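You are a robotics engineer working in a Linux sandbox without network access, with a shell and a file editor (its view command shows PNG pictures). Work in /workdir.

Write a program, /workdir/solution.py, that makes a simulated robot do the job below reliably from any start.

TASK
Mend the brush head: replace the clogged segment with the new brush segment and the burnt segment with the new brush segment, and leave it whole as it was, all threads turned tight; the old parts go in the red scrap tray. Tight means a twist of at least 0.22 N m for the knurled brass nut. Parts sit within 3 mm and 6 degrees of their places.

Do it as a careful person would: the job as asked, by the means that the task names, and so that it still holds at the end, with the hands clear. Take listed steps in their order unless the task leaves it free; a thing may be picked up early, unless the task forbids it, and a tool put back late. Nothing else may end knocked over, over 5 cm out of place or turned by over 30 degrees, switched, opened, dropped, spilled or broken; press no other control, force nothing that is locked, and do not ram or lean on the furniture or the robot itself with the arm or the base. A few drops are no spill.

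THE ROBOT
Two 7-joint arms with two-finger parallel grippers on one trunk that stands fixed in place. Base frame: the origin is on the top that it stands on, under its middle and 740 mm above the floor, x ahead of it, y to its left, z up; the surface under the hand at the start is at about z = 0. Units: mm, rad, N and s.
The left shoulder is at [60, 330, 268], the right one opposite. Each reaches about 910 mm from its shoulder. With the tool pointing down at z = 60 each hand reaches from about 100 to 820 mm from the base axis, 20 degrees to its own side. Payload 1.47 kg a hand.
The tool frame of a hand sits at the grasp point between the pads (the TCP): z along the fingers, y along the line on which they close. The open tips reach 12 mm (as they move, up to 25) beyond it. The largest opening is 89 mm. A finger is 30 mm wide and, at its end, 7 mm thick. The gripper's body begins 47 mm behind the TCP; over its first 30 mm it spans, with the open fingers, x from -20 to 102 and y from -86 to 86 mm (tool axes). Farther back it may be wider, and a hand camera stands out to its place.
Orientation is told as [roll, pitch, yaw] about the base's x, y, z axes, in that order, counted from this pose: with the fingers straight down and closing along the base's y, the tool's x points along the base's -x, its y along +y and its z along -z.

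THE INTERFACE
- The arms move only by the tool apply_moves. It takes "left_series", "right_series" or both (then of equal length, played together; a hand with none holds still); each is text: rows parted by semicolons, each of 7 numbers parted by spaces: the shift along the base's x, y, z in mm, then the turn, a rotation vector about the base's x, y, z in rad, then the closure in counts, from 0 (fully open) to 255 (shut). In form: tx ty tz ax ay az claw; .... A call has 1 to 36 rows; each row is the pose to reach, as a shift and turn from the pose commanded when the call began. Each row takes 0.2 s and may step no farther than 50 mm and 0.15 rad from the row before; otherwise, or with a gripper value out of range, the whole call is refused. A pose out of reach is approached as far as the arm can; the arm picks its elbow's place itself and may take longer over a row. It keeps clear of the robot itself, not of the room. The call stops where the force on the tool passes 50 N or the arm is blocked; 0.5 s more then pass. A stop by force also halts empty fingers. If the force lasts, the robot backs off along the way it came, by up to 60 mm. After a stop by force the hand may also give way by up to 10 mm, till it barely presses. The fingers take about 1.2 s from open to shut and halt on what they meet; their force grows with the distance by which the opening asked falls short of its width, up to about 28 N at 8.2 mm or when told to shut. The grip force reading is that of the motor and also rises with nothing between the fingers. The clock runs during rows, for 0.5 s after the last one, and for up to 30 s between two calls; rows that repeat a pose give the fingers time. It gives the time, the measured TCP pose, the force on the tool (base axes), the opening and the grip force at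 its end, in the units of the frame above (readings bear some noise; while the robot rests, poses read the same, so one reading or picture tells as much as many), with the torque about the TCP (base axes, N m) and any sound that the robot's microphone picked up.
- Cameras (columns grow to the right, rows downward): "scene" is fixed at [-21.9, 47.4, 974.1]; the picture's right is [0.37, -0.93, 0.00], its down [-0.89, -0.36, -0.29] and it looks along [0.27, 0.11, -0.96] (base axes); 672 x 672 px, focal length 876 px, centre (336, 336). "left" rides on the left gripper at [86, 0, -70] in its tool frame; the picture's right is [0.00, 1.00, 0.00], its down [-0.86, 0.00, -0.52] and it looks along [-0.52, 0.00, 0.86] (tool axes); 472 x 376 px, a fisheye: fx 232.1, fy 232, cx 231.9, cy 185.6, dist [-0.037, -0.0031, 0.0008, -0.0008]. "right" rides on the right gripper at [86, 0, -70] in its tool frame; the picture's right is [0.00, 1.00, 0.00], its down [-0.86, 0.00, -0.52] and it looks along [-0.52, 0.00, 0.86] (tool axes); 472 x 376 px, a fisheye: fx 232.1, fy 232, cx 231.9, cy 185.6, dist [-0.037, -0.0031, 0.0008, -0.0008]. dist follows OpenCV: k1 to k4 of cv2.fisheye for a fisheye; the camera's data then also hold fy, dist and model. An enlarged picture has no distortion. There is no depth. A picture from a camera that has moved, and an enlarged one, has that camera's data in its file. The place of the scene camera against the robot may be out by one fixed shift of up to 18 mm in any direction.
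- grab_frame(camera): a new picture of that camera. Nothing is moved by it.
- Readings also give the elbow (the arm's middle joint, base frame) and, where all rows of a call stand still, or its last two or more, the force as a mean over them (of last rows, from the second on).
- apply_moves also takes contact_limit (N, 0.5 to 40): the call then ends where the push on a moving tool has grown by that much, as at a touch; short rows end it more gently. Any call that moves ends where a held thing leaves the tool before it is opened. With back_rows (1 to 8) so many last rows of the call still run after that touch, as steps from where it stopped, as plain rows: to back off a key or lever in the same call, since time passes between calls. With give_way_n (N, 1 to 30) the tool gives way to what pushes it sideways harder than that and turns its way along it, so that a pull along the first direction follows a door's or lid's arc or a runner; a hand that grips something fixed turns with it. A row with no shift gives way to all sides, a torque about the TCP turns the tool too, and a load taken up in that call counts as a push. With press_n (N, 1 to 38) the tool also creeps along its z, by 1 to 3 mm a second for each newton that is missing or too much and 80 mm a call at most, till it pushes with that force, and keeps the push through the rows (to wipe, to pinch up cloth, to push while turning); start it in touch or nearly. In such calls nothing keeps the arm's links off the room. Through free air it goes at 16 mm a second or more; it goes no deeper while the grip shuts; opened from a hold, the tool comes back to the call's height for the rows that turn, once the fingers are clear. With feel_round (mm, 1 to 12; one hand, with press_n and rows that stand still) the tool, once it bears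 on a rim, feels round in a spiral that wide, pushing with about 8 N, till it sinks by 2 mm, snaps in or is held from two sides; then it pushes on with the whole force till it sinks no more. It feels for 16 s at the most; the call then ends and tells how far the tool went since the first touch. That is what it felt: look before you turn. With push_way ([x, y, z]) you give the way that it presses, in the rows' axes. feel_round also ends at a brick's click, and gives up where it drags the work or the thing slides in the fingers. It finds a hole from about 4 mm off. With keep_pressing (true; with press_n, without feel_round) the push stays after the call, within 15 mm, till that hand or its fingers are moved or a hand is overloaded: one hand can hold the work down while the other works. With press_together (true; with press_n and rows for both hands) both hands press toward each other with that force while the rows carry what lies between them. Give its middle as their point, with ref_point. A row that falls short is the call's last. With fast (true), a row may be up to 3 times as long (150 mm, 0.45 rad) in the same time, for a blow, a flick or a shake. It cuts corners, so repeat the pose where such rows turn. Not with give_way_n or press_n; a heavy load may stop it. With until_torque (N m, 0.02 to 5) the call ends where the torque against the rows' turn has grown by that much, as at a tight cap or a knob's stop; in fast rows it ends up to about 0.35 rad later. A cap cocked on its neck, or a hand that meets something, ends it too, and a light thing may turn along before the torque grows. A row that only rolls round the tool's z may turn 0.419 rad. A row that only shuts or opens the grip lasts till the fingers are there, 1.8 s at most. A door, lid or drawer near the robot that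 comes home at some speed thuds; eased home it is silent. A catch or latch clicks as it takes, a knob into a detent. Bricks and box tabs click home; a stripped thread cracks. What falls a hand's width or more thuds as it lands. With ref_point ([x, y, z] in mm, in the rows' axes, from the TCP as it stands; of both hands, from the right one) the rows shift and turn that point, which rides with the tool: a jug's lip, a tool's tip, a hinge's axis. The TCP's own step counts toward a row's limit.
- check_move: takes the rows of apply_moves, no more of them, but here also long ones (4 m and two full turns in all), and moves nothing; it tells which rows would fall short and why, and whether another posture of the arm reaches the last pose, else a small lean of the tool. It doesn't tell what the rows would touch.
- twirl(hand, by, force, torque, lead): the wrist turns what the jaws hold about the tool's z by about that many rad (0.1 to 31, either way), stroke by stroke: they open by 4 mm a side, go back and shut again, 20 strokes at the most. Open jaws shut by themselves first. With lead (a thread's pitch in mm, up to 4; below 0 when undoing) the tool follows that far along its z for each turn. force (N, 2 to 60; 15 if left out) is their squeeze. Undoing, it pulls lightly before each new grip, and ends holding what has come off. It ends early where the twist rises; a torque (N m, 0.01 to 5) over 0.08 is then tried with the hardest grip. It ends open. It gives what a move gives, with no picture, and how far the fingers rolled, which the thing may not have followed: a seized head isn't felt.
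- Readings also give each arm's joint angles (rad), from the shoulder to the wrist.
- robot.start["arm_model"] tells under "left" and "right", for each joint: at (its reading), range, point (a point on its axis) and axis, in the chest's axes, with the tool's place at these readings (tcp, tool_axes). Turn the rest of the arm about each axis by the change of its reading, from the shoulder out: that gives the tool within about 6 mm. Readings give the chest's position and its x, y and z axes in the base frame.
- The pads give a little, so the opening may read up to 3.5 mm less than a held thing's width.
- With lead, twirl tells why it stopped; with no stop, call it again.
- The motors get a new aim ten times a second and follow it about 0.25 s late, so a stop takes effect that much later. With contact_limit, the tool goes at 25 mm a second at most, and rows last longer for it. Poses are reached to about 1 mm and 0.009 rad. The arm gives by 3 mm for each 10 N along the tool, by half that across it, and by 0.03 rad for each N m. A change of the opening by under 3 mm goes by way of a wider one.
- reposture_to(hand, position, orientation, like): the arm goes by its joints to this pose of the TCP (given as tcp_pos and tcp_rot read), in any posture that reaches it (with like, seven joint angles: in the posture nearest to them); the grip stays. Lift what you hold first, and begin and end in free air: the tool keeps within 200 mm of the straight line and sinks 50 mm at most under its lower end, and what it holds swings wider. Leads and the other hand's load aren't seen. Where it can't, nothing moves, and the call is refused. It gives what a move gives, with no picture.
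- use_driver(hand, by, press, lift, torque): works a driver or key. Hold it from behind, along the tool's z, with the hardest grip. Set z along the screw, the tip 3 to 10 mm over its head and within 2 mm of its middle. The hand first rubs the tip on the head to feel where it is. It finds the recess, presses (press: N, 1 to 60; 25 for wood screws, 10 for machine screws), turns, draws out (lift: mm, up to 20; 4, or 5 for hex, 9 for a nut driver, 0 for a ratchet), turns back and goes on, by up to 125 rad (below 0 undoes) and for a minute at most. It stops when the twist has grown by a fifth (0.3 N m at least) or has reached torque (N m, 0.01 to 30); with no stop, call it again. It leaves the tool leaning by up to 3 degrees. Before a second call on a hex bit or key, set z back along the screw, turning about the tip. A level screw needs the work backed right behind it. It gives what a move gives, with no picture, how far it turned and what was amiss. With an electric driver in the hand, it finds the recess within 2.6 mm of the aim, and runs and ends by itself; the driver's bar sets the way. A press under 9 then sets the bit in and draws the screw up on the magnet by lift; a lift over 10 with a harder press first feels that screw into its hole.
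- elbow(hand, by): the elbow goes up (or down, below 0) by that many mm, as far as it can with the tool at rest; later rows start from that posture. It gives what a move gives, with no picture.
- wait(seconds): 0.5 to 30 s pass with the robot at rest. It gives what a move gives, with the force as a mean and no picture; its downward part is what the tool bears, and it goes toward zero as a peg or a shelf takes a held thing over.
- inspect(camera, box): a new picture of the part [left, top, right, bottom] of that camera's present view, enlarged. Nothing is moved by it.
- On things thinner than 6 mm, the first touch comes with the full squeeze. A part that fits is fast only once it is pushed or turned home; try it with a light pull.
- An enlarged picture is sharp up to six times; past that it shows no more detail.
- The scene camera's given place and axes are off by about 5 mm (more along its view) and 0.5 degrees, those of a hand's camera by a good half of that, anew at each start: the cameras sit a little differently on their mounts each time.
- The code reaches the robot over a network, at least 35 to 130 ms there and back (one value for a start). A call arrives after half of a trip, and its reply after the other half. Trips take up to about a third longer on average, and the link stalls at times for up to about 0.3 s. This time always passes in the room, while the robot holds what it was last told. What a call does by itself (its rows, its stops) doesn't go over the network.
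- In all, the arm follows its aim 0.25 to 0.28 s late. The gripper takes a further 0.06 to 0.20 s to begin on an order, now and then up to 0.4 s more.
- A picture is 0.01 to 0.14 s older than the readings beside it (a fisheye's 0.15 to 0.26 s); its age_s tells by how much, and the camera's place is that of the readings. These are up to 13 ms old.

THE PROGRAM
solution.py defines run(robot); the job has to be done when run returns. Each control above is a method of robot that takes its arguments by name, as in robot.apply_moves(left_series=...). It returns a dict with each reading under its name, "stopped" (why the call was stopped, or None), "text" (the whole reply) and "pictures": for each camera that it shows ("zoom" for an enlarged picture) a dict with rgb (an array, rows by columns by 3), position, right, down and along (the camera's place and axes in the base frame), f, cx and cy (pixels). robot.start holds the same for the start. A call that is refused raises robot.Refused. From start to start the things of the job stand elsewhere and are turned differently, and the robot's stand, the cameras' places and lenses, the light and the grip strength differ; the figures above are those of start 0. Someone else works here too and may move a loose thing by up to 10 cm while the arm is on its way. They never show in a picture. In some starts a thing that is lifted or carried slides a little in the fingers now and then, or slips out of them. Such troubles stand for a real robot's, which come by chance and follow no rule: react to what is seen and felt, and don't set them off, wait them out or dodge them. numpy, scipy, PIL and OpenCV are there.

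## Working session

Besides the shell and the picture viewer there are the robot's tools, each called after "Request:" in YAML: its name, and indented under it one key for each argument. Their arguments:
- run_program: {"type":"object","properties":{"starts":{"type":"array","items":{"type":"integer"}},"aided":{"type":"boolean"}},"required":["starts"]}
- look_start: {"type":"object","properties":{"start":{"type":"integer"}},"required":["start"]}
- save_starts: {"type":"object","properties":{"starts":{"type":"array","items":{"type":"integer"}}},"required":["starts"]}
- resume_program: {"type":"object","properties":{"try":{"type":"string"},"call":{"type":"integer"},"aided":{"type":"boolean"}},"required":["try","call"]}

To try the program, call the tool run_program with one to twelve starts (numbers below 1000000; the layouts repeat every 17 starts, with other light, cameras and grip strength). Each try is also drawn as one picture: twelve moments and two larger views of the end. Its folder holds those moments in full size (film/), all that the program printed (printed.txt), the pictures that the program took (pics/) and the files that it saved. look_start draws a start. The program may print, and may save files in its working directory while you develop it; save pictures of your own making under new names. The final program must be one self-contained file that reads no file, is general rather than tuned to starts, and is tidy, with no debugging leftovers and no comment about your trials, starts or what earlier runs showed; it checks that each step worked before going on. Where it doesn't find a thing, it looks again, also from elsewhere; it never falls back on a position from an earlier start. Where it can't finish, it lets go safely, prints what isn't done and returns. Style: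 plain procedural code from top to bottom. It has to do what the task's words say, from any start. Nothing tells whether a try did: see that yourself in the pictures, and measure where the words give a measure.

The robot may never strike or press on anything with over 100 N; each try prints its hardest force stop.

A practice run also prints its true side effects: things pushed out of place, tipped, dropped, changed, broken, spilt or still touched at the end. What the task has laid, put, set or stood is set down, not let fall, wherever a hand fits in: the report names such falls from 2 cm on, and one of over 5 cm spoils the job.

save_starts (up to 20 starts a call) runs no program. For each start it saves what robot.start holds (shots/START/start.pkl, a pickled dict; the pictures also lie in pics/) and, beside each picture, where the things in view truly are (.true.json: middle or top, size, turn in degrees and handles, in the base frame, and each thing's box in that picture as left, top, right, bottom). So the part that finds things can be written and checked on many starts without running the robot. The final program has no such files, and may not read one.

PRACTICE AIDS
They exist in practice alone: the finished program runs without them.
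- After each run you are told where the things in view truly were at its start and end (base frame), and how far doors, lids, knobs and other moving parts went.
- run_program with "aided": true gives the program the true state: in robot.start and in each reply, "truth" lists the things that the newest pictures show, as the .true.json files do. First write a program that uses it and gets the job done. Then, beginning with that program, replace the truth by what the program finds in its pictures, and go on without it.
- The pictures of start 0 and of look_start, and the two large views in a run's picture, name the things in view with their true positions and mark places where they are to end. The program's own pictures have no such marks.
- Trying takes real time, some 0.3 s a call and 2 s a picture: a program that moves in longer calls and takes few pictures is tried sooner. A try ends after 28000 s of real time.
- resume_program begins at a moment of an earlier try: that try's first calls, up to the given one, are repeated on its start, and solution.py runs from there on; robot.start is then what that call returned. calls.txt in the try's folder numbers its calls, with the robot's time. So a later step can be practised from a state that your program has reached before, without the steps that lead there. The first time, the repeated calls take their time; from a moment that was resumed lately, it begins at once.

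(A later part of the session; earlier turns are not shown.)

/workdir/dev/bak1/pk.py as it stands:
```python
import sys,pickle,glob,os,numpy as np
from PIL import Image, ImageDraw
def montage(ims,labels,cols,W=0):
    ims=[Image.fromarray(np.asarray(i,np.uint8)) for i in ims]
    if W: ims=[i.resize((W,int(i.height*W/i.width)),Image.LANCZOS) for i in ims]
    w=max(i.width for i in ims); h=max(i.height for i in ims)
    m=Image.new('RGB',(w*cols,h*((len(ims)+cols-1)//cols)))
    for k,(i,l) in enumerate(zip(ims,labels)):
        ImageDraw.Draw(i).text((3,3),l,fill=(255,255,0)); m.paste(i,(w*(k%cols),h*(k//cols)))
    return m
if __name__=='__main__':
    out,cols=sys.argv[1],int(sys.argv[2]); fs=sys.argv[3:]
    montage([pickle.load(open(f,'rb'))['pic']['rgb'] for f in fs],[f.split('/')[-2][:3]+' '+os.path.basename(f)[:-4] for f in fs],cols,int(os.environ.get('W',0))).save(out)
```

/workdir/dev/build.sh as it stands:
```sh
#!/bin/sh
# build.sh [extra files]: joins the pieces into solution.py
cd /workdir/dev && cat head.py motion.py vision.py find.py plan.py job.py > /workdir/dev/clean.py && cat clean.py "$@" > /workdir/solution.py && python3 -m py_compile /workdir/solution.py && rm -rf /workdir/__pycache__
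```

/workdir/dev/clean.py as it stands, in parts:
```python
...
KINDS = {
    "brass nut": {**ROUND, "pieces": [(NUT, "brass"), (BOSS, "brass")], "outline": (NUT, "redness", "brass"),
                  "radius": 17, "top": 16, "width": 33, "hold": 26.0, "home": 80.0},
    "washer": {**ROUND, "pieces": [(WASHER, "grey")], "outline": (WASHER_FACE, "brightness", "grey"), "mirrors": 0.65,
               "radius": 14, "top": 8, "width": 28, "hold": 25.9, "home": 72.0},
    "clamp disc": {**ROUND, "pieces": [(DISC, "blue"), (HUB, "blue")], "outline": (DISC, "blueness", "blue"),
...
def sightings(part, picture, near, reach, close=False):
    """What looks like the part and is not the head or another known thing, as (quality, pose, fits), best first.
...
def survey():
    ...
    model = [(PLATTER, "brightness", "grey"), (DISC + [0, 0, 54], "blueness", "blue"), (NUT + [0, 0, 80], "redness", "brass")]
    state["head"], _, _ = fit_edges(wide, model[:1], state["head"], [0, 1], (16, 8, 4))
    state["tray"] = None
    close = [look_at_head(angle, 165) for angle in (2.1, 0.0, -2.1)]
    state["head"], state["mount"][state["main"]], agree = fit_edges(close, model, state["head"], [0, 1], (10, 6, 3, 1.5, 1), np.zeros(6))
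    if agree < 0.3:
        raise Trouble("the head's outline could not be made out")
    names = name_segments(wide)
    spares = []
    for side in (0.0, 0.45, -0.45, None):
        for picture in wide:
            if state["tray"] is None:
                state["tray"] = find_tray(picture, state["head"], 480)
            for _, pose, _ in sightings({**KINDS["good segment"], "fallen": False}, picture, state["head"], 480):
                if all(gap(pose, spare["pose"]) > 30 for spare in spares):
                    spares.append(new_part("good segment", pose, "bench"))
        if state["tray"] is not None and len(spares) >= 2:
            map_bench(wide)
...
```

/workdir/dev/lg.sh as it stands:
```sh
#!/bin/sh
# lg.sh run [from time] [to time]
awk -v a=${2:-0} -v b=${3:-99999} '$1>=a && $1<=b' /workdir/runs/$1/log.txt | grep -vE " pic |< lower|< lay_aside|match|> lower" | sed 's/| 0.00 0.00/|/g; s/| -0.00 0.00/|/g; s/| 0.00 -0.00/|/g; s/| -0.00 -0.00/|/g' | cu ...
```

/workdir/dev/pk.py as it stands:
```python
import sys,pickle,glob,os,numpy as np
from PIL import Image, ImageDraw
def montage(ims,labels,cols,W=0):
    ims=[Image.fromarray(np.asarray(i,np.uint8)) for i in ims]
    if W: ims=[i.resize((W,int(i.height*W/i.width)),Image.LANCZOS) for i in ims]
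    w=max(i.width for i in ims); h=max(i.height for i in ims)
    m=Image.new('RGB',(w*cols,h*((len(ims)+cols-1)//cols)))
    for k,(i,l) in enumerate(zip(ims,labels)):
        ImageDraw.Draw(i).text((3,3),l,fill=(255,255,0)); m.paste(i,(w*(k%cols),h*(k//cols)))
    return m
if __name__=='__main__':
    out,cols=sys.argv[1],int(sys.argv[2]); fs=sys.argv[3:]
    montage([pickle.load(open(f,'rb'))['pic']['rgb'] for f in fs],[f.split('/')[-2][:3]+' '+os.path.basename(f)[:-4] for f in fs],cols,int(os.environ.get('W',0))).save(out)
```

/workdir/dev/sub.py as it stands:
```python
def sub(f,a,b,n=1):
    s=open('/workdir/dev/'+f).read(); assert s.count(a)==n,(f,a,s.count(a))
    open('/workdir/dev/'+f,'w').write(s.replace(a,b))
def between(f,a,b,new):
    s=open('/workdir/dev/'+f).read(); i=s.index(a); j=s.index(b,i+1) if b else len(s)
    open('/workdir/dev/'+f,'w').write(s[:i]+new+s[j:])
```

Request:
run_program:
  starts: [6013,6014,6015,6016,6017,6018,6019,6020,6021,6022,6023,6024]

```text
start 6013: the program crashed; ended at 44 s after 21 calls; force stops 0; side effects: none; picture: runs/048_start6013/film.png
truly, at the start (base frame, mm): brush segment middle [223.0, -116.0, 26.0], turned 132.0 degrees; brush segment middle [422.0, -115.0, 72.0], turned 15.0 degrees; brush segment middle [380.0, -73.0, 72.0], turned 75.0 degrees; brush segment middle [322.0, -88.0, 72.0], turned 135.0 degrees; brush segment middle [422.0, -275.0, 26.0], turned -179.0 degrees; brush segment middle [349.0, -189.0, 72.0], turned -105.0 degrees; clamp disc middle [364.0, -131.0, 63.0], turned -45.0 degrees; steel washer middle [364.0, -131.0, 76.0], turned -45.0 degrees; knurled brass nut middle [364.0, -131.0, 88.0], turned -45.0 degrees; clogged segment middle [407.0,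 -173.0, 72.0], turned -45.0 degrees; burnt segment middle [306.0, -146.0, 72.0], turned -165.0 degrees; red scrap tray top [223.0, 39.0, 4.0], turned -45.0 degrees; leaflet middle [576.0, -12.0, 133.0], turned -44.0 degrees; scrap tray middle [223.0, 39.0, 18.0], turned -45.0 degrees
truly, at the end (base frame, mm): brush segment middle [223.0, -116.0, 26.0], turned 132.0 degrees; brush segment middle [422.0, -115.0, 72.0], turned 15.0 degrees; brush segment middle [380.0, -73.0, 72.0], turned 75.0 degrees; brush segment middle [322.0, -88.0, 72.0], turned 135.0 degrees; brush segment middle [422.0, -275.0, 26.0], turned -179.0 degrees; brush segment middle [349.0, -189.0, 72.0], turned -105.0 degrees; clamp disc middle [364.0, -131.0, 63.0], turned -45.0 degrees; steel washer middle [364.0, -131.0, 76.0], turned -45.0 degrees; knurled brass nut middle [364.0, -131.0, 88.0], turned -45.0 degrees; clogged segment middle [407.0, -173.0, 72.0], turned -45.0 degrees; burnt segment middle [306.0, -146.0, 72.0], turned -165.0 degrees; red scrap tray top [223.0, 39.0, 4.0], turned -45.0 degrees; leaflet middle [576.0, -12.0, 133.0], turned -44.0 degrees; scrap tray middle [223.0, 39.0, 18.0], turned -45.0 degrees
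Traceback (most recent call last):
  File "solution.py", line 1804, in run
    try: _run(_Proxy(robot))
         ~~~~^^^^^^^^^^^^^^^
  File "solution.py", line 1707, in run
    mend(to_do)
    ~~~~^^^^^^^
  File "solution.py", line 1648, in mend
    names, spares = survey()
                    ~~~~~~^^
  File "solution.py", line 1733, in g
    try: r = f(*a, **k)
             ~^^^^^^^^^
  File "solution.py", line 1632, in survey
    for _, pose, _ in sightings({**KINDS["good segment"], "fallen": False}, picture, state["head"], 480):
                      ~~~~~~~~~^^^^^^^^^^^^^^^^^^^^^^^^^^^^^^^^^^^^^^^^^^^^^^^^^^^^^^^^^^^^^^^^^^^^^^^^^
  File "solution.py", line 1733, in g
    try: r = f(*a, **k)
             ~^^^^^^^^^
  File "solution.py", line 714, in sightings
    if part["name"] == "washer":
       ~~~~^^^^^^^^
KeyError: 'name'

start 6014: the program crashed; ended at 42 s after 21 calls; force stops 0; side effects: none; picture: runs/048_start6014/film.png
truly, at the start (base frame, mm): brush segment middle [303.0, 198.0, 26.0], turned -162.0 degrees; brush segment middle [415.0, 38.0, 72.0], turned -75.0 degrees; brush segment middle [457.0, 80.0, 72.0], turned -15.0 degrees; brush segment middle [442.0, 138.0, 72.0], turned 45.0 degrees; brush segment middle [283.0, -59.0, 26.0], turned 70.0 degrees; brush segment middle [342.0, 111.0, 72.0], turned 165.0 degrees; clamp disc middle [400.0, 95.0, 63.0], turned -135.0 degrees; knurled brass nut middle [400.0, 95.0, 88.0], turned -135.0 degrees; clogged segment middle [357.0, 53.0, 72.0], turned -135.0 degrees; burnt segment middle [384.0, 153.0, 72.0], turned 105.0 degrees; red scrap tray top [504.0, 213.0, 4.0], turned 150.0 degrees; leaflet middle [575.0, -80.0, 133.0], turned -135.0 degrees; scrap tray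 middle [504.0, 213.0, 18.0], turned 150.0 degrees
truly, at the end (base frame, mm): brush segment middle [303.0, 198.0, 26.0], turned -162.0 degrees; brush segment middle [415.0, 38.0, 72.0], turned -75.0 degrees; brush segment middle [457.0, 80.0, 72.0], turned -15.0 degrees; brush segment middle [442.0, 138.0, 72.0], turned 45.0 degrees; brush segment middle [283.0, -59.0, 26.0], turned 70.0 degrees; brush segment middle [342.0, 111.0, 72.0], turned 165.0 degrees; clamp disc middle [400.0, 95.0, 63.0], turned -135.0 degrees; steel washer middle [400.0, 95.0, 76.0], turned -135.0 degrees; knurled brass nut middle [400.0, 95.0, 88.0], turned -135.0 degrees; clogged segment middle [357.0, 53.0, 72.0], turned -135.0 degrees; burnt segment middle [384.0, 153.0, 72.0], turned 105.0 degrees; red scrap tray top [504.0, 213.0, 4.0], turned 150.0 degrees; leaflet middle [575.0, -80.0, 133.0], turned -135.0 degrees; scrap tray middle [504.0, 213.0, 18.0], turned 150.0 degrees
Traceback (most recent call last):
  File "solution.py", line 1804, in run
    try: _run(_Proxy(robot))
         ~~~~^^^^^^^^^^^^^^^
  File "solution.py", line 1707, in run
    mend(to_do)
    ~~~~^^^^^^^
  File "solution.py", line 1648, in mend
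    names, spares = survey()
                    ~~~~~~^^
  File "solution.py", line 1733, in g
    try: r = f(*a, **k)
             ~^^^^^^^^^
  File "solution.py", line 1632, in survey
    for _, pose, _ in sightings({**KINDS["good segment"], "fallen": False}, picture, state["head"], 480):
                      ~~~~~~~~~^^^^^^^^^^^^^^^^^^^^^^^^^^^^^^^^^^^^^^^^^^^^^^^^^^^^^^^^^^^^^^^^^^^^^^^^^
  File "solution.py", line 1733, in g
    try: r = f(*a, **k)
             ~^^^^^^^^^
  File "solution.py", line 714, in sightings
    if part["name"] == "washer":
       ~~~~^^^^^^^^
KeyError: 'name'

start 6015: the program crashed; ended at 45 s after 21 calls; force stops 0; side effects: none; picture: runs/048_start6015/film.png
truly, at the start (base frame, mm): brush segment middle [263.0, 123.0, 26.0], turned 25.0 degrees; brush segment middle [317.0, 220.0, 72.0], turned -30.0 degrees; brush segment middle [317.0, 280.0, 72.0], turned 30.0 degrees; brush segment middle [265.0, 310.0, 72.0], turned 90.0 degrees; brush segment middle [337.0, 80.0, 26.0], turned 170.0 degrees; brush segment middle [213.0, 220.0, 72.0], turned -150.0 degrees; clamp disc middle [265.0, 250.0, 63.0], turned -90.0 degrees; steel washer middle [265.0, 250.0, 76.0], turned -90.0 degrees; knurled brass nut middle [265.0, 250.0, 88.0], turned -90.0 degrees; clogged segment middle [265.0, 190.0, 72.0], turned -90.0 degrees; burnt segment middle [213.0, 280.0, 72.0], turned 150.0 degrees; red scrap tray top [285.0, 470.0, 4.0], turned -90.0 degrees; leaflet middle [497.0, 245.0, 133.0], turned -89.0 degrees; scrap tray middle [285.0, 470.0, 18.0], turned -90.0 degrees; thread paste tin middle [535.0, -220.0, 35.0], turned -95.0 degrees; dust mask box middle [535.0, 730.0, 35.0], turned -84.0 degrees
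truly, at the end (base frame, mm): brush segment middle [263.0, 123.0, 26.0], turned 25.0 degrees; brush segment middle [317.0, 220.0, 72.0], turned -30.0 degrees; brush segment middle [317.0, 280.0, 72.0], turned 30.0 degrees; brush segment middle [265.0, 310.0, 72.0], turned 90.0 degrees; brush segment middle [337.0, 80.0, 26.0], turned 170.0 degrees; brush segment middle [213.0, 220.0, 72.0], turned -150.0 degrees; clamp disc middle [265.0, 250.0, 63.0], turned -90.0 degrees; steel washer middle [265.0, 250.0, 76.0], turned -90.0 degrees; knurled brass nut middle [265.0, 250.0, 88.0], turned -90.0 degrees; clogged segment middle [265.0, 190.0, 72.0], turned -90.0 degrees; burnt segment middle [213.0, 280.0, 72.0], turned 150.0 degrees; red scrap tray top [285.0, 470.0, 4.0], turned -90.0 degrees; leaflet middle [497.0, 245.0, 133.0], turned -89.0 degrees; scrap tray middle [285.0, 470.0, 18.0], turned -90.0 degrees
Traceback (most recent call last):
  File "solution.py", line 1804, in run
    try: _run(_Proxy(robot))
         ~~~~^^^^^^^^^^^^^^^
  File "solution.py", line 1707, in run
    mend(to_do)
    ~~~~^^^^^^^
  File "solution.py", line 1648, in mend
    names, spares = survey()
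                    ~~~~~~^^
  File "solution.py", line 1733, in g
    try: r = f(*a, **k)
             ~^^^^^^^^^
  File "solution.py", line 1632, in survey
    for _, pose, _ in sightings({**KINDS["good segment"], "fallen": False}, picture, state["head"], 480):
                      ~~~~~~~~~^^^^^^^^^^^^^^^^^^^^^^^^^^^^^^^^^^^^^^^^^^^^^^^^^^^^^^^^^^^^^^^^^^^^^^^^^
  File "solution.py", line 1733, in g
    try: r = f(*a, **k)
             ~^^^^^^^^^
  File "solution.py", line 714, in sightings
    if part["name"] == "washer":
       ~~~~^^^^^^^^
KeyError: 'name'

start 6016: the program crashed; ended at 45 s after 21 calls; force stops 0; side effects: none; picture: runs/048_start6016/film.png
truly, at the start (base frame, mm): brush segment middle [122.0, 199.0, 26.0], turned 98.0 degrees; brush segment middle [317.0, 220.0, 72.0], turned -30.0 degrees; brush segment middle [317.0, 280.0, 72.0], turned 30.0 degrees; brush segment middle [265.0, 310.0, 72.0], turned 90.0 degrees; brush segment middle [155.0, 120.0, 26.0], turned 171.0 degrees; brush segment middle [213.0, 220.0, 72.0], turned -150.0 degrees; clamp disc middle [265.0, 250.0, 63.0], turned -90.0 degrees; steel washer middle [265.0, 250.0, 76.0], turned -90.0 degrees; knurled brass nut middle [265.0, 250.0, 88.0], turned -90.0 degrees; clogged segment middle [265.0, 190.0, 72.0], turned -90.0 degrees; burnt segment middle [213.0, 280.0, 72.0], turned 150.0 degrees; red scrap tray top [285.0, 470.0, 4.0], turned -90.0 degrees; leaflet middle [510.0, 299.0, 133.0], turned -92.0 degrees; scrap tray middle [285.0, 470.0, 18.0], turned -90.0 degrees; thread paste tin middle [535.0, -220.0, 35.0], turned -95.0 degrees; dust mask box middle [535.0, 730.0, 35.0], turned -84.0 degrees
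truly, at the end (base frame, mm): brush segment middle [122.0, 199.0, 26.0], turned 98.0 degrees; brush segment middle [317.0, 220.0, 72.0], turned -30.0 degrees; brush segment middle [317.0, 280.0, 72.0], turned 30.0 degrees; brush segment middle [265.0, 310.0, 72.0], turned 90.0 degrees; brush segment middle [155.0, 120.0, 26.0], turned 171.0 degrees; brush segment middle [213.0, 220.0, 72.0], turned -150.0 degrees; clamp disc middle [265.0, 250.0, 63.0], turned -90.0 degrees; steel washer middle [265.0, 250.0, 76.0], turned -90.0 degrees; knurled brass nut middle [265.0, 250.0, 88.0], turned -90.0 degrees; clogged segment middle [265.0, 190.0, 72.0], turned -90.0 degrees; burnt segment middle [213.0, 280.0, 72.0], turned 150.0 degrees; red scrap tray top [285.0, 470.0, 4.0], turned -90.0 degrees; leaflet middle [510.0, 299.0, 133.0], turned -92.0 degrees; scrap tray middle [285.0, 470.0, 18.0], turned -90.0 degrees
Traceback (most recent call last):
  File "solution.py", line 1804, in run
    try: _run(_Proxy(robot))
         ~~~~^^^^^^^^^^^^^^^
  File "solution.py", line 1707, in run
    mend(to_do)
    ~~~~^^^^^^^
  File "solution.py", line 1648, in mend
    names, spares = survey()
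                    ~~~~~~^^
  File "solution.py", line 1733, in g
    try: r = f(*a, **k)
             ~^^^^^^^^^
  File "solution.py", line 1632, in survey
    for _, pose, _ in sightings({**KINDS["good segment"], "fallen": False}, picture, state["head"], 480):
                      ~~~~~~~~~^^^^^^^^^^^^^^^^^^^^^^^^^^^^^^^^^^^^^^^^^^^^^^^^^^^^^^^^^^^^^^^^^^^^^^^^^
  File "solution.py", line 1733, in g
    try: r = f(*a, **k)
             ~^^^^^^^^^
  File "solution.py", line 714, in sightings
    if part["name"] == "washer":
       ~~~~^^^^^^^^
KeyError: 'name'

start 6017: the program crashed; ended at 42 s after 21 calls; force stops 0; side effects: none; picture: runs/048_start6017/film.png
truly, at the start (base frame, mm): brush segment middle [367.0, -31.0, 26.0], turned 3.0 degrees; brush segment middle [450.0, 73.0, 72.0], turned -75.0 degrees; brush segment middle [493.0, 115.0, 72.0], turned -15.0 degrees; brush segment middle [477.0, 173.0, 72.0], turned 45.0 degrees; brush segment middle [226.0, -119.0, 26.0], turned 170.0 degrees; brush segment middle [377.0, 146.0, 72.0], turned 165.0 degrees; clamp disc middle [435.0, 131.0, 63.0], turned -135.0 degrees; steel washer middle [435.0, 131.0, 76.0], turned -135.0 degrees; knurled brass nut middle [435.0, 131.0, 88.0], turned -135.0 degrees; clogged segment middle [393.0, 88.0, 72.0], turned -135.0 degrees; burnt segment middle [419.0, 189.0, 72.0], turned 105.0 degrees; red scrap tray top [605.0, 272.0, 4.0], turned -135.0 degrees; leaflet middle [563.0, -72.0, 133.0], turned -135.0 degrees; scrap tray middle [605.0, 272.0, 18.0], turned -135.0 degrees
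truly, at the end (base frame, mm): brush segment middle [367.0, -31.0, 26.0], turned 3.0 degrees; brush segment middle [450.0, 73.0, 72.0], turned -75.0 degrees; brush segment middle [493.0, 115.0, 72.0], turned -15.0 degrees; brush segment middle [477.0, 173.0, 72.0], turned 45.0 degrees; brush segment middle [226.0, -119.0, 26.0], turned 170.0 degrees; brush segment middle [377.0, 146.0, 72.0], turned 165.0 degrees; clamp disc middle [435.0, 131.0, 63.0], turned -135.0 degrees; steel washer middle [435.0, 131.0, 76.0], turned -135.0 degrees; knurled brass nut middle [435.0, 131.0, 88.0], turned -135.0 degrees; clogged segment middle [393.0, 88.0, 72.0], turned -135.0 degrees; burnt segment middle [419.0, 189.0, 72.0], turned 105.0 degrees; red scrap tray top [605.0, 272.0, 4.0], turned -135.0 degrees; leaflet middle [563.0, -72.0, 133.0], turned -135.0 degrees; scrap tray middle [605.0, 272.0, 18.0], turned -135.0 degrees
Traceback (most recent call last):
  File "solution.py", line 1804, in run
    try: _run(_Proxy(robot))
         ~~~~^^^^^^^^^^^^^^^
  File "solution.py", line 1707, in run
    mend(to_do)
    ~~~~^^^^^^^
  File "solution.py", line 1648, in mend
    names, spares = survey()
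                    ~~~~~~^^
  File "solution.py", line 1733, in g
    try: r = f(*a, **k)
             ~^^^^^^^^^
  File "solution.py", line 1632, in survey
    for _, pose, _ in sightings({**KINDS["good segment"], "fallen": False}, picture, state["head"], 480):
                      ~~~~~~~~~^^^^^^^^^^^^^^^^^^^^^^^^^^^^^^^^^^^^^^^^^^^^^^^^^^^^^^^^^^^^^^^^^^^^^^^^^
  File "solution.py", line 1733, in g
    try: r = f(*a, **k)
             ~^^^^^^^^^
  File "solution.py", line 714, in sightings
    if part["name"] == "washer":
       ~~~~^^^^^^^^
KeyError: 'name'

start 6018: the program crashed; ended at 44 s after 21 calls; force stops 0; side effects: none; picture: runs/048_start6018/film.png
truly, at the start (base frame, mm): brush segment middle [142.0, 244.0, 26.0], turned -51.0 degrees; brush segment middle [317.0, 220.0, 72.0], turned -30.0 degrees; brush segment middle [317.0, 280.0, 72.0], turned 30.0 degrees; brush segment middle [265.0, 310.0, 72.0], turned 90.0 degrees; brush segment middle [300.0, 116.0, 26.0], turned 34.0 degrees; brush segment middle [213.0, 220.0, 72.0], turned -150.0 degrees; clamp disc middle [265.0, 250.0, 63.0], turned -90.0 degrees; steel washer middle [265.0, 250.0, 76.0], turned -90.0 degrees; knurled brass nut middle [265.0, 250.0, 88.0], turned -90.0 degrees; clogged segment middle [265.0, 190.0, 72.0], turned -90.0 degrees; burnt segment middle [213.0, 280.0, 72.0], turned 150.0 degrees; red scrap tray top [283.0, 413.0, 4.0], turned -107.0 degrees; leaflet middle [498.0, 189.0, 133.0], turned -89.0 degrees; scrap tray middle [283.0, 413.0, 18.0], turned -107.0 degrees; dust mask box middle [535.0, 730.0, 35.0], turned -84.0 degrees; thread paste tin middle [535.0, -220.0, 35.0], turned -95.0 degrees
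truly, at the end (base frame, mm): brush segment middle [142.0, 244.0, 26.0], turned -51.0 degrees; brush segment middle [317.0, 220.0, 72.0], turned -30.0 degrees; brush segment middle [317.0, 280.0, 72.0], turned 30.0 degrees; brush segment middle [265.0, 310.0, 72.0], turned 90.0 degrees; brush segment middle [300.0, 116.0, 26.0], turned 34.0 degrees; brush segment middle [213.0, 220.0, 72.0], turned -150.0 degrees; clamp disc middle [265.0, 250.0, 63.0], turned -90.0 degrees; steel washer middle [265.0, 250.0, 76.0], turned -90.0 degrees; knurled brass nut middle [265.0, 250.0, 88.0], turned -90.0 degrees; clogged segment middle [265.0, 190.0, 72.0], turned -90.0 degrees; burnt segment middle [213.0, 280.0, 72.0], turned 150.0 degrees; red scrap tray top [283.0, 413.0, 4.0], turned -107.0 degrees; leaflet middle [498.0, 189.0, 133.0], turned -89.0 degrees; scrap tray middle [283.0, 413.0, 18.0], turned -107.0 degrees
Traceback (most recent call last):
  File "solution.py", line 1804, in run
    try: _run(_Proxy(robot))
         ~~~~^^^^^^^^^^^^^^^
  File "solution.py", line 1707, in run
    mend(to_do)
    ~~~~^^^^^^^
  File "solution.py", line 1648, in mend
    names, spares = survey()
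                    ~~~~~~^^
  File "solution.py", line 1733, in g
    try: r = f(*a, **k)
             ~^^^^^^^^^
  File "solution.py", line 1632, in survey
    for _, pose, _ in sightings({**KINDS["good segment"], "fallen": False}, picture, state["head"], 480):
                      ~~~~~~~~~^^^^^^^^^^^^^^^^^^^^^^^^^^^^^^^^^^^^^^^^^^^^^^^^^^^^^^^^^^^^^^^^^^^^^^^^^
  File "solution.py", line 1733, in g
    try: r = f(*a, **k)
             ~^^^^^^^^^
  File "solution.py", line 714, in sightings
    if part["name"] == "washer":
       ~~~~^^^^^^^^
KeyError: 'name'

start 6019: the program crashed; ended at 42 s after 21 calls; force stops 0; side effects: none; picture: runs/048_start6019/film.png
truly, at the start (base frame, mm): brush segment middle [264.0, -57.0, 26.0], turned 119.0 degrees; brush segment middle [450.0, 73.0, 72.0], turned -75.0 degrees; brush segment middle [493.0, 115.0, 72.0], turned -15.0 degrees; brush segment middle [477.0, 173.0, 72.0], turned 45.0 degrees; brush segment middle [185.0, 113.0, 26.0], turned 55.0 degrees; brush segment middle [377.0, 146.0, 72.0], turned 165.0 degrees; clamp disc middle [435.0, 131.0, 63.0], turned -135.0 degrees; steel washer middle [435.0, 131.0, 76.0], turned -135.0 degrees; knurled brass nut middle [435.0, 131.0, 88.0], turned -135.0 degrees; clogged segment middle [393.0, 88.0, 72.0], turned -135.0 degrees; burnt segment middle [419.0, 189.0, 72.0], turned 105.0 degrees; red scrap tray top [548.0, 236.0, 4.0], turned -25.0 degrees; leaflet middle [582.0, -66.0, 133.0], turned -136.0 degrees; scrap tray middle [548.0, 236.0, 18.0], turned -25.0 degrees
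truly, at the end (base frame, mm): brush segment middle [264.0, -57.0, 26.0], turned 119.0 degrees; brush segment middle [450.0, 73.0, 72.0], turned -75.0 degrees; brush segment middle [493.0, 115.0, 72.0], turned -15.0 degrees; brush segment middle [477.0, 173.0, 72.0], turned 45.0 degrees; brush segment middle [185.0, 113.0, 26.0], turned 55.0 degrees; brush segment middle [377.0, 146.0, 72.0], turned 165.0 degrees; clamp disc middle [435.0, 131.0, 63.0], turned -135.0 degrees; steel washer middle [435.0, 131.0, 76.0], turned -135.0 degrees; knurled brass nut middle [435.0, 131.0, 88.0], turned -135.0 degrees; clogged segment middle [393.0, 88.0, 72.0], turned -135.0 degrees; burnt segment middle [419.0, 189.0, 72.0], turned 105.0 degrees; red scrap tray top [548.0, 236.0, 4.0], turned -25.0 degrees; leaflet middle [582.0, -66.0, 133.0], turned -136.0 degrees; scrap tray middle [548.0, 236.0, 18.0], turned -25.0 degrees
Traceback (most recent call last):
  File "solution.py", line 1804, in run
    try: _run(_Proxy(robot))
         ~~~~^^^^^^^^^^^^^^^
  File "solution.py", line 1707, in run
    mend(to_do)
    ~~~~^^^^^^^
  File "solution.py", line 1648, in mend
    names, spares = survey()
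                    ~~~~~~^^
  File "solution.py", line 1733, in g
    try: r = f(*a, **k)
             ~^^^^^^^^^
  File "solution.py", line 1632, in survey
    for _, pose, _ in sightings({**KINDS["good segment"], "fallen": False}, picture, state["head"], 480):
                      ~~~~~~~~~^^^^^^^^^^^^^^^^^^^^^^^^^^^^^^^^^^^^^^^^^^^^^^^^^^^^^^^^^^^^^^^^^^^^^^^^^
  File "solution.py", line 1733, in g
    try: r = f(*a, **k)
             ~^^^^^^^^^
  File "solution.py", line 714, in sightings
    if part["name"] == "washer":
       ~~~~^^^^^^^^
KeyError: 'name'

start 6020: the program crashed; ended at 44 s after 21 calls; force stops 0; side effects: none; picture: runs/048_start6020/film.png
truly, at the start (base frame, mm): brush segment middle [347.0, -187.0, 26.0], turned -130.0 degrees; brush segment middle [450.0, 73.0, 72.0], turned -75.0 degrees; brush segment middle [493.0, 115.0, 72.0], turned -15.0 degrees; brush segment middle [477.0, 173.0, 72.0], turned 45.0 degrees; brush segment middle [296.0, -70.0, 26.0], turned -127.0 degrees; brush segment middle [377.0, 146.0, 72.0], turned 165.0 degrees; clamp disc middle [435.0, 131.0, 63.0], turned -135.0 degrees; steel washer middle [435.0, 131.0, 76.0], turned -135.0 degrees; knurled brass nut middle [435.0, 131.0, 88.0], turned -135.0 degrees; clogged segment middle [393.0, 88.0, 72.0], turned -135.0 degrees; burnt segment middle [419.0, 189.0, 72.0], turned 105.0 degrees; red scrap tray top [517.0, 247.0, 4.0], turned -49.0 degrees; leaflet middle [636.0, 25.0, 133.0], turned -135.0 degrees; scrap tray middle [517.0, 247.0, 18.0], turned -49.0 degrees; thread paste tin middle [293.0, -392.0, 35.0], turned -140.0 degrees
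truly, at the end (base frame, mm): brush segment middle [347.0, -187.0, 26.0], turned -130.0 degrees; brush segment middle [450.0, 73.0, 72.0], turned -75.0 degrees; brush segment middle [493.0, 115.0, 72.0], turned -15.0 degrees; brush segment middle [477.0, 173.0, 72.0], turned 45.0 degrees; brush segment middle [296.0, -70.0, 26.0], turned -127.0 degrees; brush segment middle [377.0, 146.0, 72.0], turned 165.0 degrees; clamp disc middle [435.0, 131.0, 63.0], turned -135.0 degrees; steel washer middle [435.0, 131.0, 76.0], turned -135.0 degrees; knurled brass nut middle [435.0, 131.0, 88.0], turned -135.0 degrees; clogged segment middle [393.0, 88.0, 72.0], turned -135.0 degrees; burnt segment middle [419.0, 189.0, 72.0], turned 105.0 degrees; red scrap tray top [517.0, 247.0, 4.0], turned -49.0 degrees; leaflet middle [636.0, 25.0, 133.0], turned -135.0 degrees; scrap tray middle [517.0, 247.0, 18.0], turned -49.0 degrees
Traceback (most recent call last):
  File "solution.py", line 1804, in run
    try: _run(_Proxy(robot))
         ~~~~^^^^^^^^^^^^^^^
  File "solution.py", line 1707, in run
    mend(to_do)
    ~~~~^^^^^^^
  File "solution.py", line 1648, in mend
    names, spares = survey()
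                    ~~~~~~^^
  File "solution.py", line 1733, in g
    try: r = f(*a, **k)
             ~^^^^^^^^^
  File "solution.py", line 1632, in survey
    for _, pose, _ in sightings({**KINDS["good segment"], "fallen": False}, picture, state["head"], 480):
                      ~~~~~~~~~^^^^^^^^^^^^^^^^^^^^^^^^^^^^^^^^^^^^^^^^^^^^^^^^^^^^^^^^^^^^^^^^^^^^^^^^^
  File "solution.py", line 1733, in g
    try: r = f(*a, **k)
             ~^^^^^^^^^
  File "solution.py", line 714, in sightings
    if part["name"] == "washer":
       ~~~~^^^^^^^^
KeyError: 'name'

start 6021: the program crashed; ended at 45 s after 21 calls; force stops 0; side effects: none; picture: runs/048_start6021/film.png
truly, at the start (base frame, mm): brush segment middle [199.0, 99.0, 26.0], turned 158.0 degrees; brush segment middle [317.0, 220.0, 72.0], turned -30.0 degrees; brush segment middle [317.0, 280.0, 72.0], turned 30.0 degrees; brush segment middle [265.0, 310.0, 72.0], turned 90.0 degrees; brush segment middle [325.0, 101.0, 26.0], turned 48.0 degrees; brush segment middle [213.0, 220.0, 72.0], turned -150.0 degrees; clamp disc middle [265.0, 250.0, 63.0], turned -90.0 degrees; steel washer middle [265.0, 250.0, 76.0], turned -90.0 degrees; knurled brass nut middle [265.0, 250.0, 88.0], turned -90.0 degrees; clogged segment middle [265.0, 190.0, 72.0], turned -90.0 degrees; burnt segment middle [213.0, 280.0, 72.0], turned 150.0 degrees; red scrap tray top [299.0, 402.0, 4.0], turned 161.0 degrees; scrap tray middle [299.0, 402.0, 18.0], turned 161.0 degrees; leaflet middle [514.0, 250.0, 133.0], turned -90.0 degrees; dust mask box middle [535.0, 730.0, 35.0], turned -84.0 degrees; thread paste tin middle [535.0, -220.0, 35.0], turned -95.0 degrees
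truly, at the end (base frame, mm): brush segment middle [199.0, 99.0, 26.0], turned 158.0 degrees; brush segment middle [317.0, 220.0, 72.0], turned -30.0 degrees; brush segment middle [317.0, 280.0, 72.0], turned 30.0 degrees; brush segment middle [265.0, 310.0, 72.0], turned 90.0 degrees; brush segment middle [325.0, 101.0, 26.0], turned 48.0 degrees; brush segment middle [213.0, 220.0, 72.0], turned -150.0 degrees; clamp disc middle [265.0, 250.0, 63.0], turned -90.0 degrees; steel washer middle [265.0, 250.0, 76.0], turned -90.0 degrees; knurled brass nut middle [265.0, 250.0, 88.0], turned -90.0 degrees; clogged segment middle [265.0, 190.0, 72.0], turned -90.0 degrees; burnt segment middle [213.0, 280.0, 72.0], turned 150.0 degrees; red scrap tray top [299.0, 402.0, 4.0], turned 161.0 degrees; leaflet middle [514.0, 250.0, 133.0], turned -90.0 degrees; scrap tray middle [299.0, 402.0, 18.0], turned 161.0 degrees
Traceback (most recent call last):
  File "solution.py", line 1804, in run
    try: _run(_Proxy(robot))
         ~~~~^^^^^^^^^^^^^^^
  File "solution.py", line 1707, in run
    mend(to_do)
    ~~~~^^^^^^^
  File "solution.py", line 1648, in mend
    names, spares = survey()
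                    ~~~~~~^^
  File "solution.py", line 1733, in g
    try: r = f(*a, **k)
             ~^^^^^^^^^
  File "solution.py", line 1632, in survey
    for _, pose, _ in sightings({**KINDS["good segment"], "fallen": False}, picture, state["head"], 480):
                      ~~~~~~~~~^^^^^^^^^^^^^^^^^^^^^^^^^^^^^^^^^^^^^^^^^^^^^^^^^^^^^^^^^^^^^^^^^^^^^^^^^
  File "solution.py", line 1733, in g
    try: r = f(*a, **k)
             ~^^^^^^^^^
  File "solution.py", line 714, in sightings
    if part["name"] == "washer":
       ~~~~^^^^^^^^
KeyError: 'name'

start 6022: the program crashed; ended at 43 s after 21 calls; force stops 0; side effects: none; picture: runs/048_start6022/film.png
truly, at the start (base frame, mm): brush segment middle [269.0, 170.0, 26.0], turned -28.0 degrees; brush segment middle [415.0, 38.0, 72.0], turned -75.0 degrees; brush segment middle [457.0, 80.0, 72.0], turned -15.0 degrees; brush segment middle [442.0, 138.0, 72.0], turned 45.0 degrees; brush segment middle [289.0, -157.0, 26.0], turned 42.0 degrees; brush segment middle [342.0, 111.0, 72.0], turned 165.0 degrees; clamp disc middle [400.0, 95.0, 63.0], turned -135.0 degrees; knurled brass nut middle [400.0, 95.0, 88.0], turned -135.0 degrees; clogged segment middle [357.0, 53.0, 72.0], turned -135.0 degrees; burnt segment middle [384.0, 153.0, 72.0], turned 105.0 degrees; red scrap tray top [569.0, 237.0, 4.0], turned -135.0 degrees; leaflet middle [555.0, -61.0, 133.0], turned -131.0 degrees; scrap tray middle [569.0, 237.0, 18.0], turned -135.0 degrees
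truly, at the end (base frame, mm): brush segment middle [269.0, 170.0, 26.0], turned -28.0 degrees; brush segment middle [415.0, 38.0, 72.0], turned -75.0 degrees; brush segment middle [457.0, 80.0, 72.0], turned -15.0 degrees; brush segment middle [442.0, 138.0, 72.0], turned 45.0 degrees; brush segment middle [289.0, -157.0, 26.0], turned 42.0 degrees; brush segment middle [342.0, 111.0, 72.0], turned 165.0 degrees; clamp disc middle [400.0, 95.0, 63.0], turned -135.0 degrees; steel washer middle [400.0, 95.0, 76.0], turned -135.0 degrees; knurled brass nut middle [400.0, 95.0, 88.0], turned -135.0 degrees; clogged segment middle [357.0, 53.0, 72.0], turned -135.0 degrees; burnt segment middle [384.0, 153.0, 72.0], turned 105.0 degrees; red scrap tray top [569.0, 237.0, 4.0], turned -135.0 degrees; leaflet middle [555.0, -61.0, 133.0], turned -131.0 degrees; scrap tray middle [569.0, 237.0, 18.0], turned -135.0 degrees
Traceback (most recent call last):
  File "solution.py", line 1804, in run
    try: _run(_Proxy(robot))
         ~~~~^^^^^^^^^^^^^^^
  File "solution.py", line 1707, in run
    mend(to_do)
    ~~~~^^^^^^^
  File "solution.py", line 1648, in mend
    names, spares = survey()
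                    ~~~~~~^^
  File "solution.py", line 1733, in g
    try: r = f(*a, **k)
             ~^^^^^^^^^
  File "solution.py", line 1632, in survey
    for _, pose, _ in sightings({**KINDS["good segment"], "fallen": False}, picture, state["head"], 480):
                      ~~~~~~~~~^^^^^^^^^^^^^^^^^^^^^^^^^^^^^^^^^^^^^^^^^^^^^^^^^^^^^^^^^^^^^^^^^^^^^^^^^
  File "solution.py", line 1733, in g
    try: r = f(*a, **k)
             ~^^^^^^^^^
  File "solution.py", line 714, in sightings
    if part["name"] == "washer":
       ~~~~^^^^^^^^
KeyError: 'name'

start 6023: the program crashed; ended at 43 s after 21 calls; force stops 0; side effects: none; picture: runs/048_start6023/film.png
truly, at the start (base frame, mm): brush segment middle [385.0, -21.0, 26.0], turned 2.0 degrees; brush segment middle [450.0, 73.0, 72.0], turned -75.0 degrees; brush segment middle [493.0, 115.0, 72.0], turned -15.0 degrees; brush segment middle [477.0, 173.0, 72.0], turned 45.0 degrees; brush segment middle [229.0, -139.0, 26.0], turned -12.0 degrees; brush segment middle [377.0, 146.0, 72.0], turned 165.0 degrees; clamp disc middle [435.0, 131.0, 63.0], turned -135.0 degrees; knurled brass nut middle [435.0, 131.0, 88.0], turned -135.0 degrees; clogged segment middle [393.0, 88.0, 72.0], turned -135.0 degrees; burnt segment middle [419.0, 189.0, 72.0], turned 105.0 degrees; red scrap tray top [605.0, 272.0, 4.0], turned -135.0 degrees; leaflet middle [536.0, -95.0, 133.0], turned -132.0 degrees; scrap tray middle [605.0, 272.0, 18.0], turned -135.0 degrees
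truly, at the end (base frame, mm): brush segment middle [385.0, -21.0, 26.0], turned 2.0 degrees; brush segment middle [450.0, 73.0, 72.0], turned -75.0 degrees; brush segment middle [493.0, 115.0, 72.0], turned -15.0 degrees; brush segment middle [477.0, 173.0, 72.0], turned 45.0 degrees; brush segment middle [229.0, -139.0, 26.0], turned -12.0 degrees; brush segment middle [377.0, 146.0, 72.0], turned 165.0 degrees; clamp disc middle [435.0, 131.0, 63.0], turned -135.0 degrees; steel washer middle [435.0, 131.0, 76.0], turned -135.0 degrees; knurled brass nut middle [435.0, 131.0, 88.0], turned -135.0 degrees; clogged segment middle [393.0, 88.0, 72.0], turned -135.0 degrees; burnt segment middle [419.0, 189.0, 72.0], turned 105.0 degrees; red scrap tray top [605.0, 272.0, 4.0], turned -135.0 degrees; leaflet middle [536.0, -95.0, 133.0], turned -132.0 degrees; scrap tray middle [605.0, 272.0, 18.0], turned -135.0 degrees
Traceback (most recent call last):
  File "solution.py", line 1804, in run
    try: _run(_Proxy(robot))
         ~~~~^^^^^^^^^^^^^^^
  File "solution.py", line 1707, in run
    mend(to_do)
    ~~~~^^^^^^^
  File "solution.py", line 1648, in mend
    names, spares = survey()
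                    ~~~~~~^^
  File "solution.py", line 1733, in g
    try: r = f(*a, **k)
             ~^^^^^^^^^
  File "solution.py", line 1632, in survey
    for _, pose, _ in sightings({**KINDS["good segment"], "fallen": False}, picture, state["head"], 480):
                      ~~~~~~~~~^^^^^^^^^^^^^^^^^^^^^^^^^^^^^^^^^^^^^^^^^^^^^^^^^^^^^^^^^^^^^^^^^^^^^^^^^
  File "solution.py", line 1733, in g
    try: r = f(*a, **k)
             ~^^^^^^^^^
  File "solution.py", line 714, in sightings
    if part["name"] == "washer":
       ~~~~^^^^^^^^
KeyError: 'name'

start 6024: the program crashed; ended at 46 s after 21 calls; force stops 0; side effects: none; picture: runs/048_start6024/film.png
truly, at the start (base frame, mm): brush segment middle [274.0, -38.0, 26.0], turned -159.0 degrees; brush segment middle [380.0, 2.0, 72.0], turned -75.0 degrees; brush segment middle [422.0, 45.0, 72.0], turned -15.0 degrees; brush segment middle [406.0, 103.0, 72.0], turned 45.0 degrees; brush segment middle [216.0, -95.0, 26.0], turned 103.0 degrees; brush segment middle [306.0, 76.0, 72.0], turned 165.0 degrees; clamp disc middle [364.0, 60.0, 63.0], turned -135.0 degrees; steel washer middle [364.0, 60.0, 76.0], turned -135.0 degrees; knurled brass nut middle [364.0, 60.0, 88.0], turned -135.0 degrees; clogged segment middle [322.0, 18.0, 72.0], turned -135.0 degrees; burnt segment middle [349.0, 118.0, 72.0], turned 105.0 degrees; red scrap tray top [534.0, 202.0, 4.0], turned -135.0 degrees; leaflet middle [534.0, -127.0, 133.0], turned -135.0 degrees
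truly, at the end (base frame, mm): brush segment middle [274.0, -38.0, 26.0], turned -159.0 degrees; brush segment middle [380.0, 2.0, 72.0], turned -75.0 degrees; brush segment middle [422.0, 45.0, 72.0], turned -15.0 degrees; brush segment middle [406.0, 103.0, 72.0], turned 45.0 degrees; brush segment middle [216.0, -95.0, 26.0], turned 103.0 degrees; brush segment middle [306.0, 76.0, 72.0], turned 165.0 degrees; clamp disc middle [364.0, 60.0, 63.0], turned -135.0 degrees; steel washer middle [364.0, 60.0, 76.0], turned -135.0 degrees; knurled brass nut middle [364.0, 60.0, 88.0], turned -135.0 degrees; clogged segment middle [322.0, 18.0, 72.0], turned -135.0 degrees; burnt segment middle [349.0, 118.0, 72.0], turned 105.0 degrees; red scrap tray top [534.0, 202.0, 4.0], turned -135.0 degrees; leaflet middle [534.0, -127.0, 133.0], turned -135.0 degrees; scrap tray middle [534.0, 202.0, 18.0], turned -135.0 degrees
Traceback (most recent call last):
  File "solution.py", line 1804, in run
    try: _run(_Proxy(robot))
         ~~~~^^^^^^^^^^^^^^^
  File "solution.py", line 1707, in run
    mend(to_do)
    ~~~~^^^^^^^
  File "solution.py", line 1648, in mend
    names, spares = survey()
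                    ~~~~~~^^
  File "solution.py", line 1733, in g
    try: r = f(*a, **k)
             ~^^^^^^^^^
  File "solution.py", line 1632, in survey
    for _, pose, _ in sightings({**KINDS["good segment"], "fallen": False}, picture, state["head"], 480):
                      ~~~~~~~~~^^^^^^^^^^^^^^^^^^^^^^^^^^^^^^^^^^^^^^^^^^^^^^^^^^^^^^^^^^^^^^^^^^^^^^^^^
  File "solution.py", line 1733, in g
    try: r = f(*a, **k)
             ~^^^^^^^^^
  File "solution.py", line 714, in sightings
    if part["name"] == "washer":
       ~~~~^^^^^^^^
KeyError: 'name'
```

```bash
cd /workdir/dev; python3 - <<'E'
from sub import *
sub('job.py','''sightings({**KINDS["good segment"], "fallen": False}, picture''','''sightings(sample_spare, picture''')
sub('job.py','''    spares = []
    for side in''','''    spares, sample_spare = [], {**KINDS["good segment"], "name": "good segment", "fallen": False}
    for side in''')
E
./build.sh debug.py drops.py; python3 -m pyflakes clean.py 2>&1 | head
```

```text
python3.13: No module named pyflakes
```

Request:
run_program:
  starts: [6018]

```text
start 6018: the program ran to its end; ended at 389 s after 231 calls; force stops 0; side effects: none; picture: runs/049_start6018/film.png
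truly, at the start (base frame, mm): brush segment middle [142.0, 244.0, 26.0], turned -51.0 degrees; brush segment middle [317.0, 220.0, 72.0], turned -30.0 degrees; brush segment middle [317.0, 280.0, 72.0], turned 30.0 degrees; brush segment middle [265.0, 310.0, 72.0], turned 90.0 degrees; brush segment middle [300.0, 116.0, 26.0], turned 34.0 degrees; brush segment middle [213.0, 220.0, 72.0], turned -150.0 degrees; clamp disc middle [265.0, 250.0, 63.0], turned -90.0 degrees; steel washer middle [265.0, 250.0, 76.0], turned -90.0 degrees; knurled brass nut middle [265.0, 250.0, 88.0], turned -90.0 degrees; clogged segment middle [265.0, 190.0, 72.0], turned -90.0 degrees; burnt segment middle [213.0, 280.0, 72.0], turned 150.0 degrees; red scrap tray top [283.0, 413.0, 4.0], turned -107.0 degrees; leaflet middle [498.0, 189.0, 133.0], turned -89.0 degrees; scrap tray middle [283.0, 413.0, 18.0], turned -107.0 degrees; dust mask box middle [535.0, 730.0, 35.0], turned -84.0 degrees; thread paste tin middle [535.0, -220.0, 35.0], turned -95.0 degrees
truly, at the end (base frame, mm): brush segment middle [142.0, 244.0, 26.0], turned -51.0 degrees; brush segment middle [317.0, 220.0, 72.0], turned -30.0 degrees; brush segment middle [317.0, 280.0, 72.0], turned 30.0 degrees; brush segment middle [265.0, 310.0, 72.0], turned 90.0 degrees; brush segment middle [300.0, 116.0, 26.0], turned 34.0 degrees; brush segment middle [213.0, 220.0, 72.0], turned -150.0 degrees; clamp disc middle [361.0, 199.0, 9.0], turned -119.0 degrees; steel washer middle [321.0, 34.0, 4.0], turned 150.0 degrees; knurled brass nut middle [208.0, 91.0, 8.0], turned 39.0 degrees; clogged segment middle [265.0, 190.0, 72.0], turned -90.0 degrees; burnt segment middle [213.0, 280.0, 72.0], turned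 150.0 degrees; red scrap tray top [283.0, 413.0, 4.0], turned -107.0 degrees; leaflet middle [500.0, 189.0, 133.0], turned -90.0 degrees; scrap tray middle [283.0, 413.0, 18.0], turned -107.0 degrees
Looking again, as dev drop.
Making room, as the clamp disc could not be found and picked up.
Stopped: the clamp disc could not be found and picked up. Not done: take off nut, washer and clamp disc; replace the clogged segment; replace the burnt segment; put disc, washer and nut back and turn the nut tight; put the old segments in the scrap tray.
sim time 389
```

```bash
cd /workdir; t=$(grep FORCED runs/049_start6018/log.txt | awk '{print $1}'); W=170 dev/lg.sh 049_start6018 $t 900 | grep -v "check_move\|take_turn" | head -24;  W=400 python3 dev/pk.py pics/a.png 4 $(ls runs/049_start6018/*.pkl | sed -n 8,15p)
```

```text
  203  FORCED DROP clamp disc [339.3 221.1 157.1 | 4.71] r 79.69
  204  ! go_to_best Dropped dev drop
  204 ! lay_aside Dropped dev drop
  204 > go_after clamp disc
  207  > look_on_head clamp disc
  230   find_on_head clamp disc None ()
  230 > pick_from_bench clamp disc right
  230  > search clamp disc
  234   go_to_best 24 -> [428.6 114.6 170.0 | 2.27] wrist -1.7 span 578
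  234   fit_edges blueness [354.6 200.6 0.0 | 0.00] -> [354.4 199.2 0.0 | 0.00] agree 0.41 
  234   locate clamp disc True [354.4 199.2 0.0 | 0.00] 
  234  < search True
  236  go_to_best 80 -> [362.2 191.4 29.8 | 2.36] wrist -1.8 span 603
  240  fit_edges blueness [356.6 196.6 0.0 | 0.00] -> [356.8 195.6 0.0 | 0.00] agree 0.26 
  240  locate clamp disc True [356.8 195.6 0.0 | 0.00] 
  244  feel 30.30 5.00 8 -> True z 40.50 F [-0.6, -0.5, 0.7] op 51.60
  244  > search clamp disc
  251   go_to_best 24 -> [356.8 195.6 170.0 | 2.36] wrist -1.8 span 604
  251   fit_edges blueness [359.1 196.0 0.0 | 0.00] -> [358.4 195.1 0.0 | 0.00] agree 0.31 
  251   locate clamp disc True [358.4 195.1 0.0 | 0.00] 
  251  < search True
  252  go_to_best 80 -> [362.6 190.8 29.8 | 2.36] wrist -1.8 span 602
  256  fit_edges blueness [356.4 196.9 0.0 | 0.00] -> [355.7 195.9 0.0 | 0.00] agree 0.28 
  256  locate clamp disc True [355.7 195.9 0.0 | 0.00] 
```

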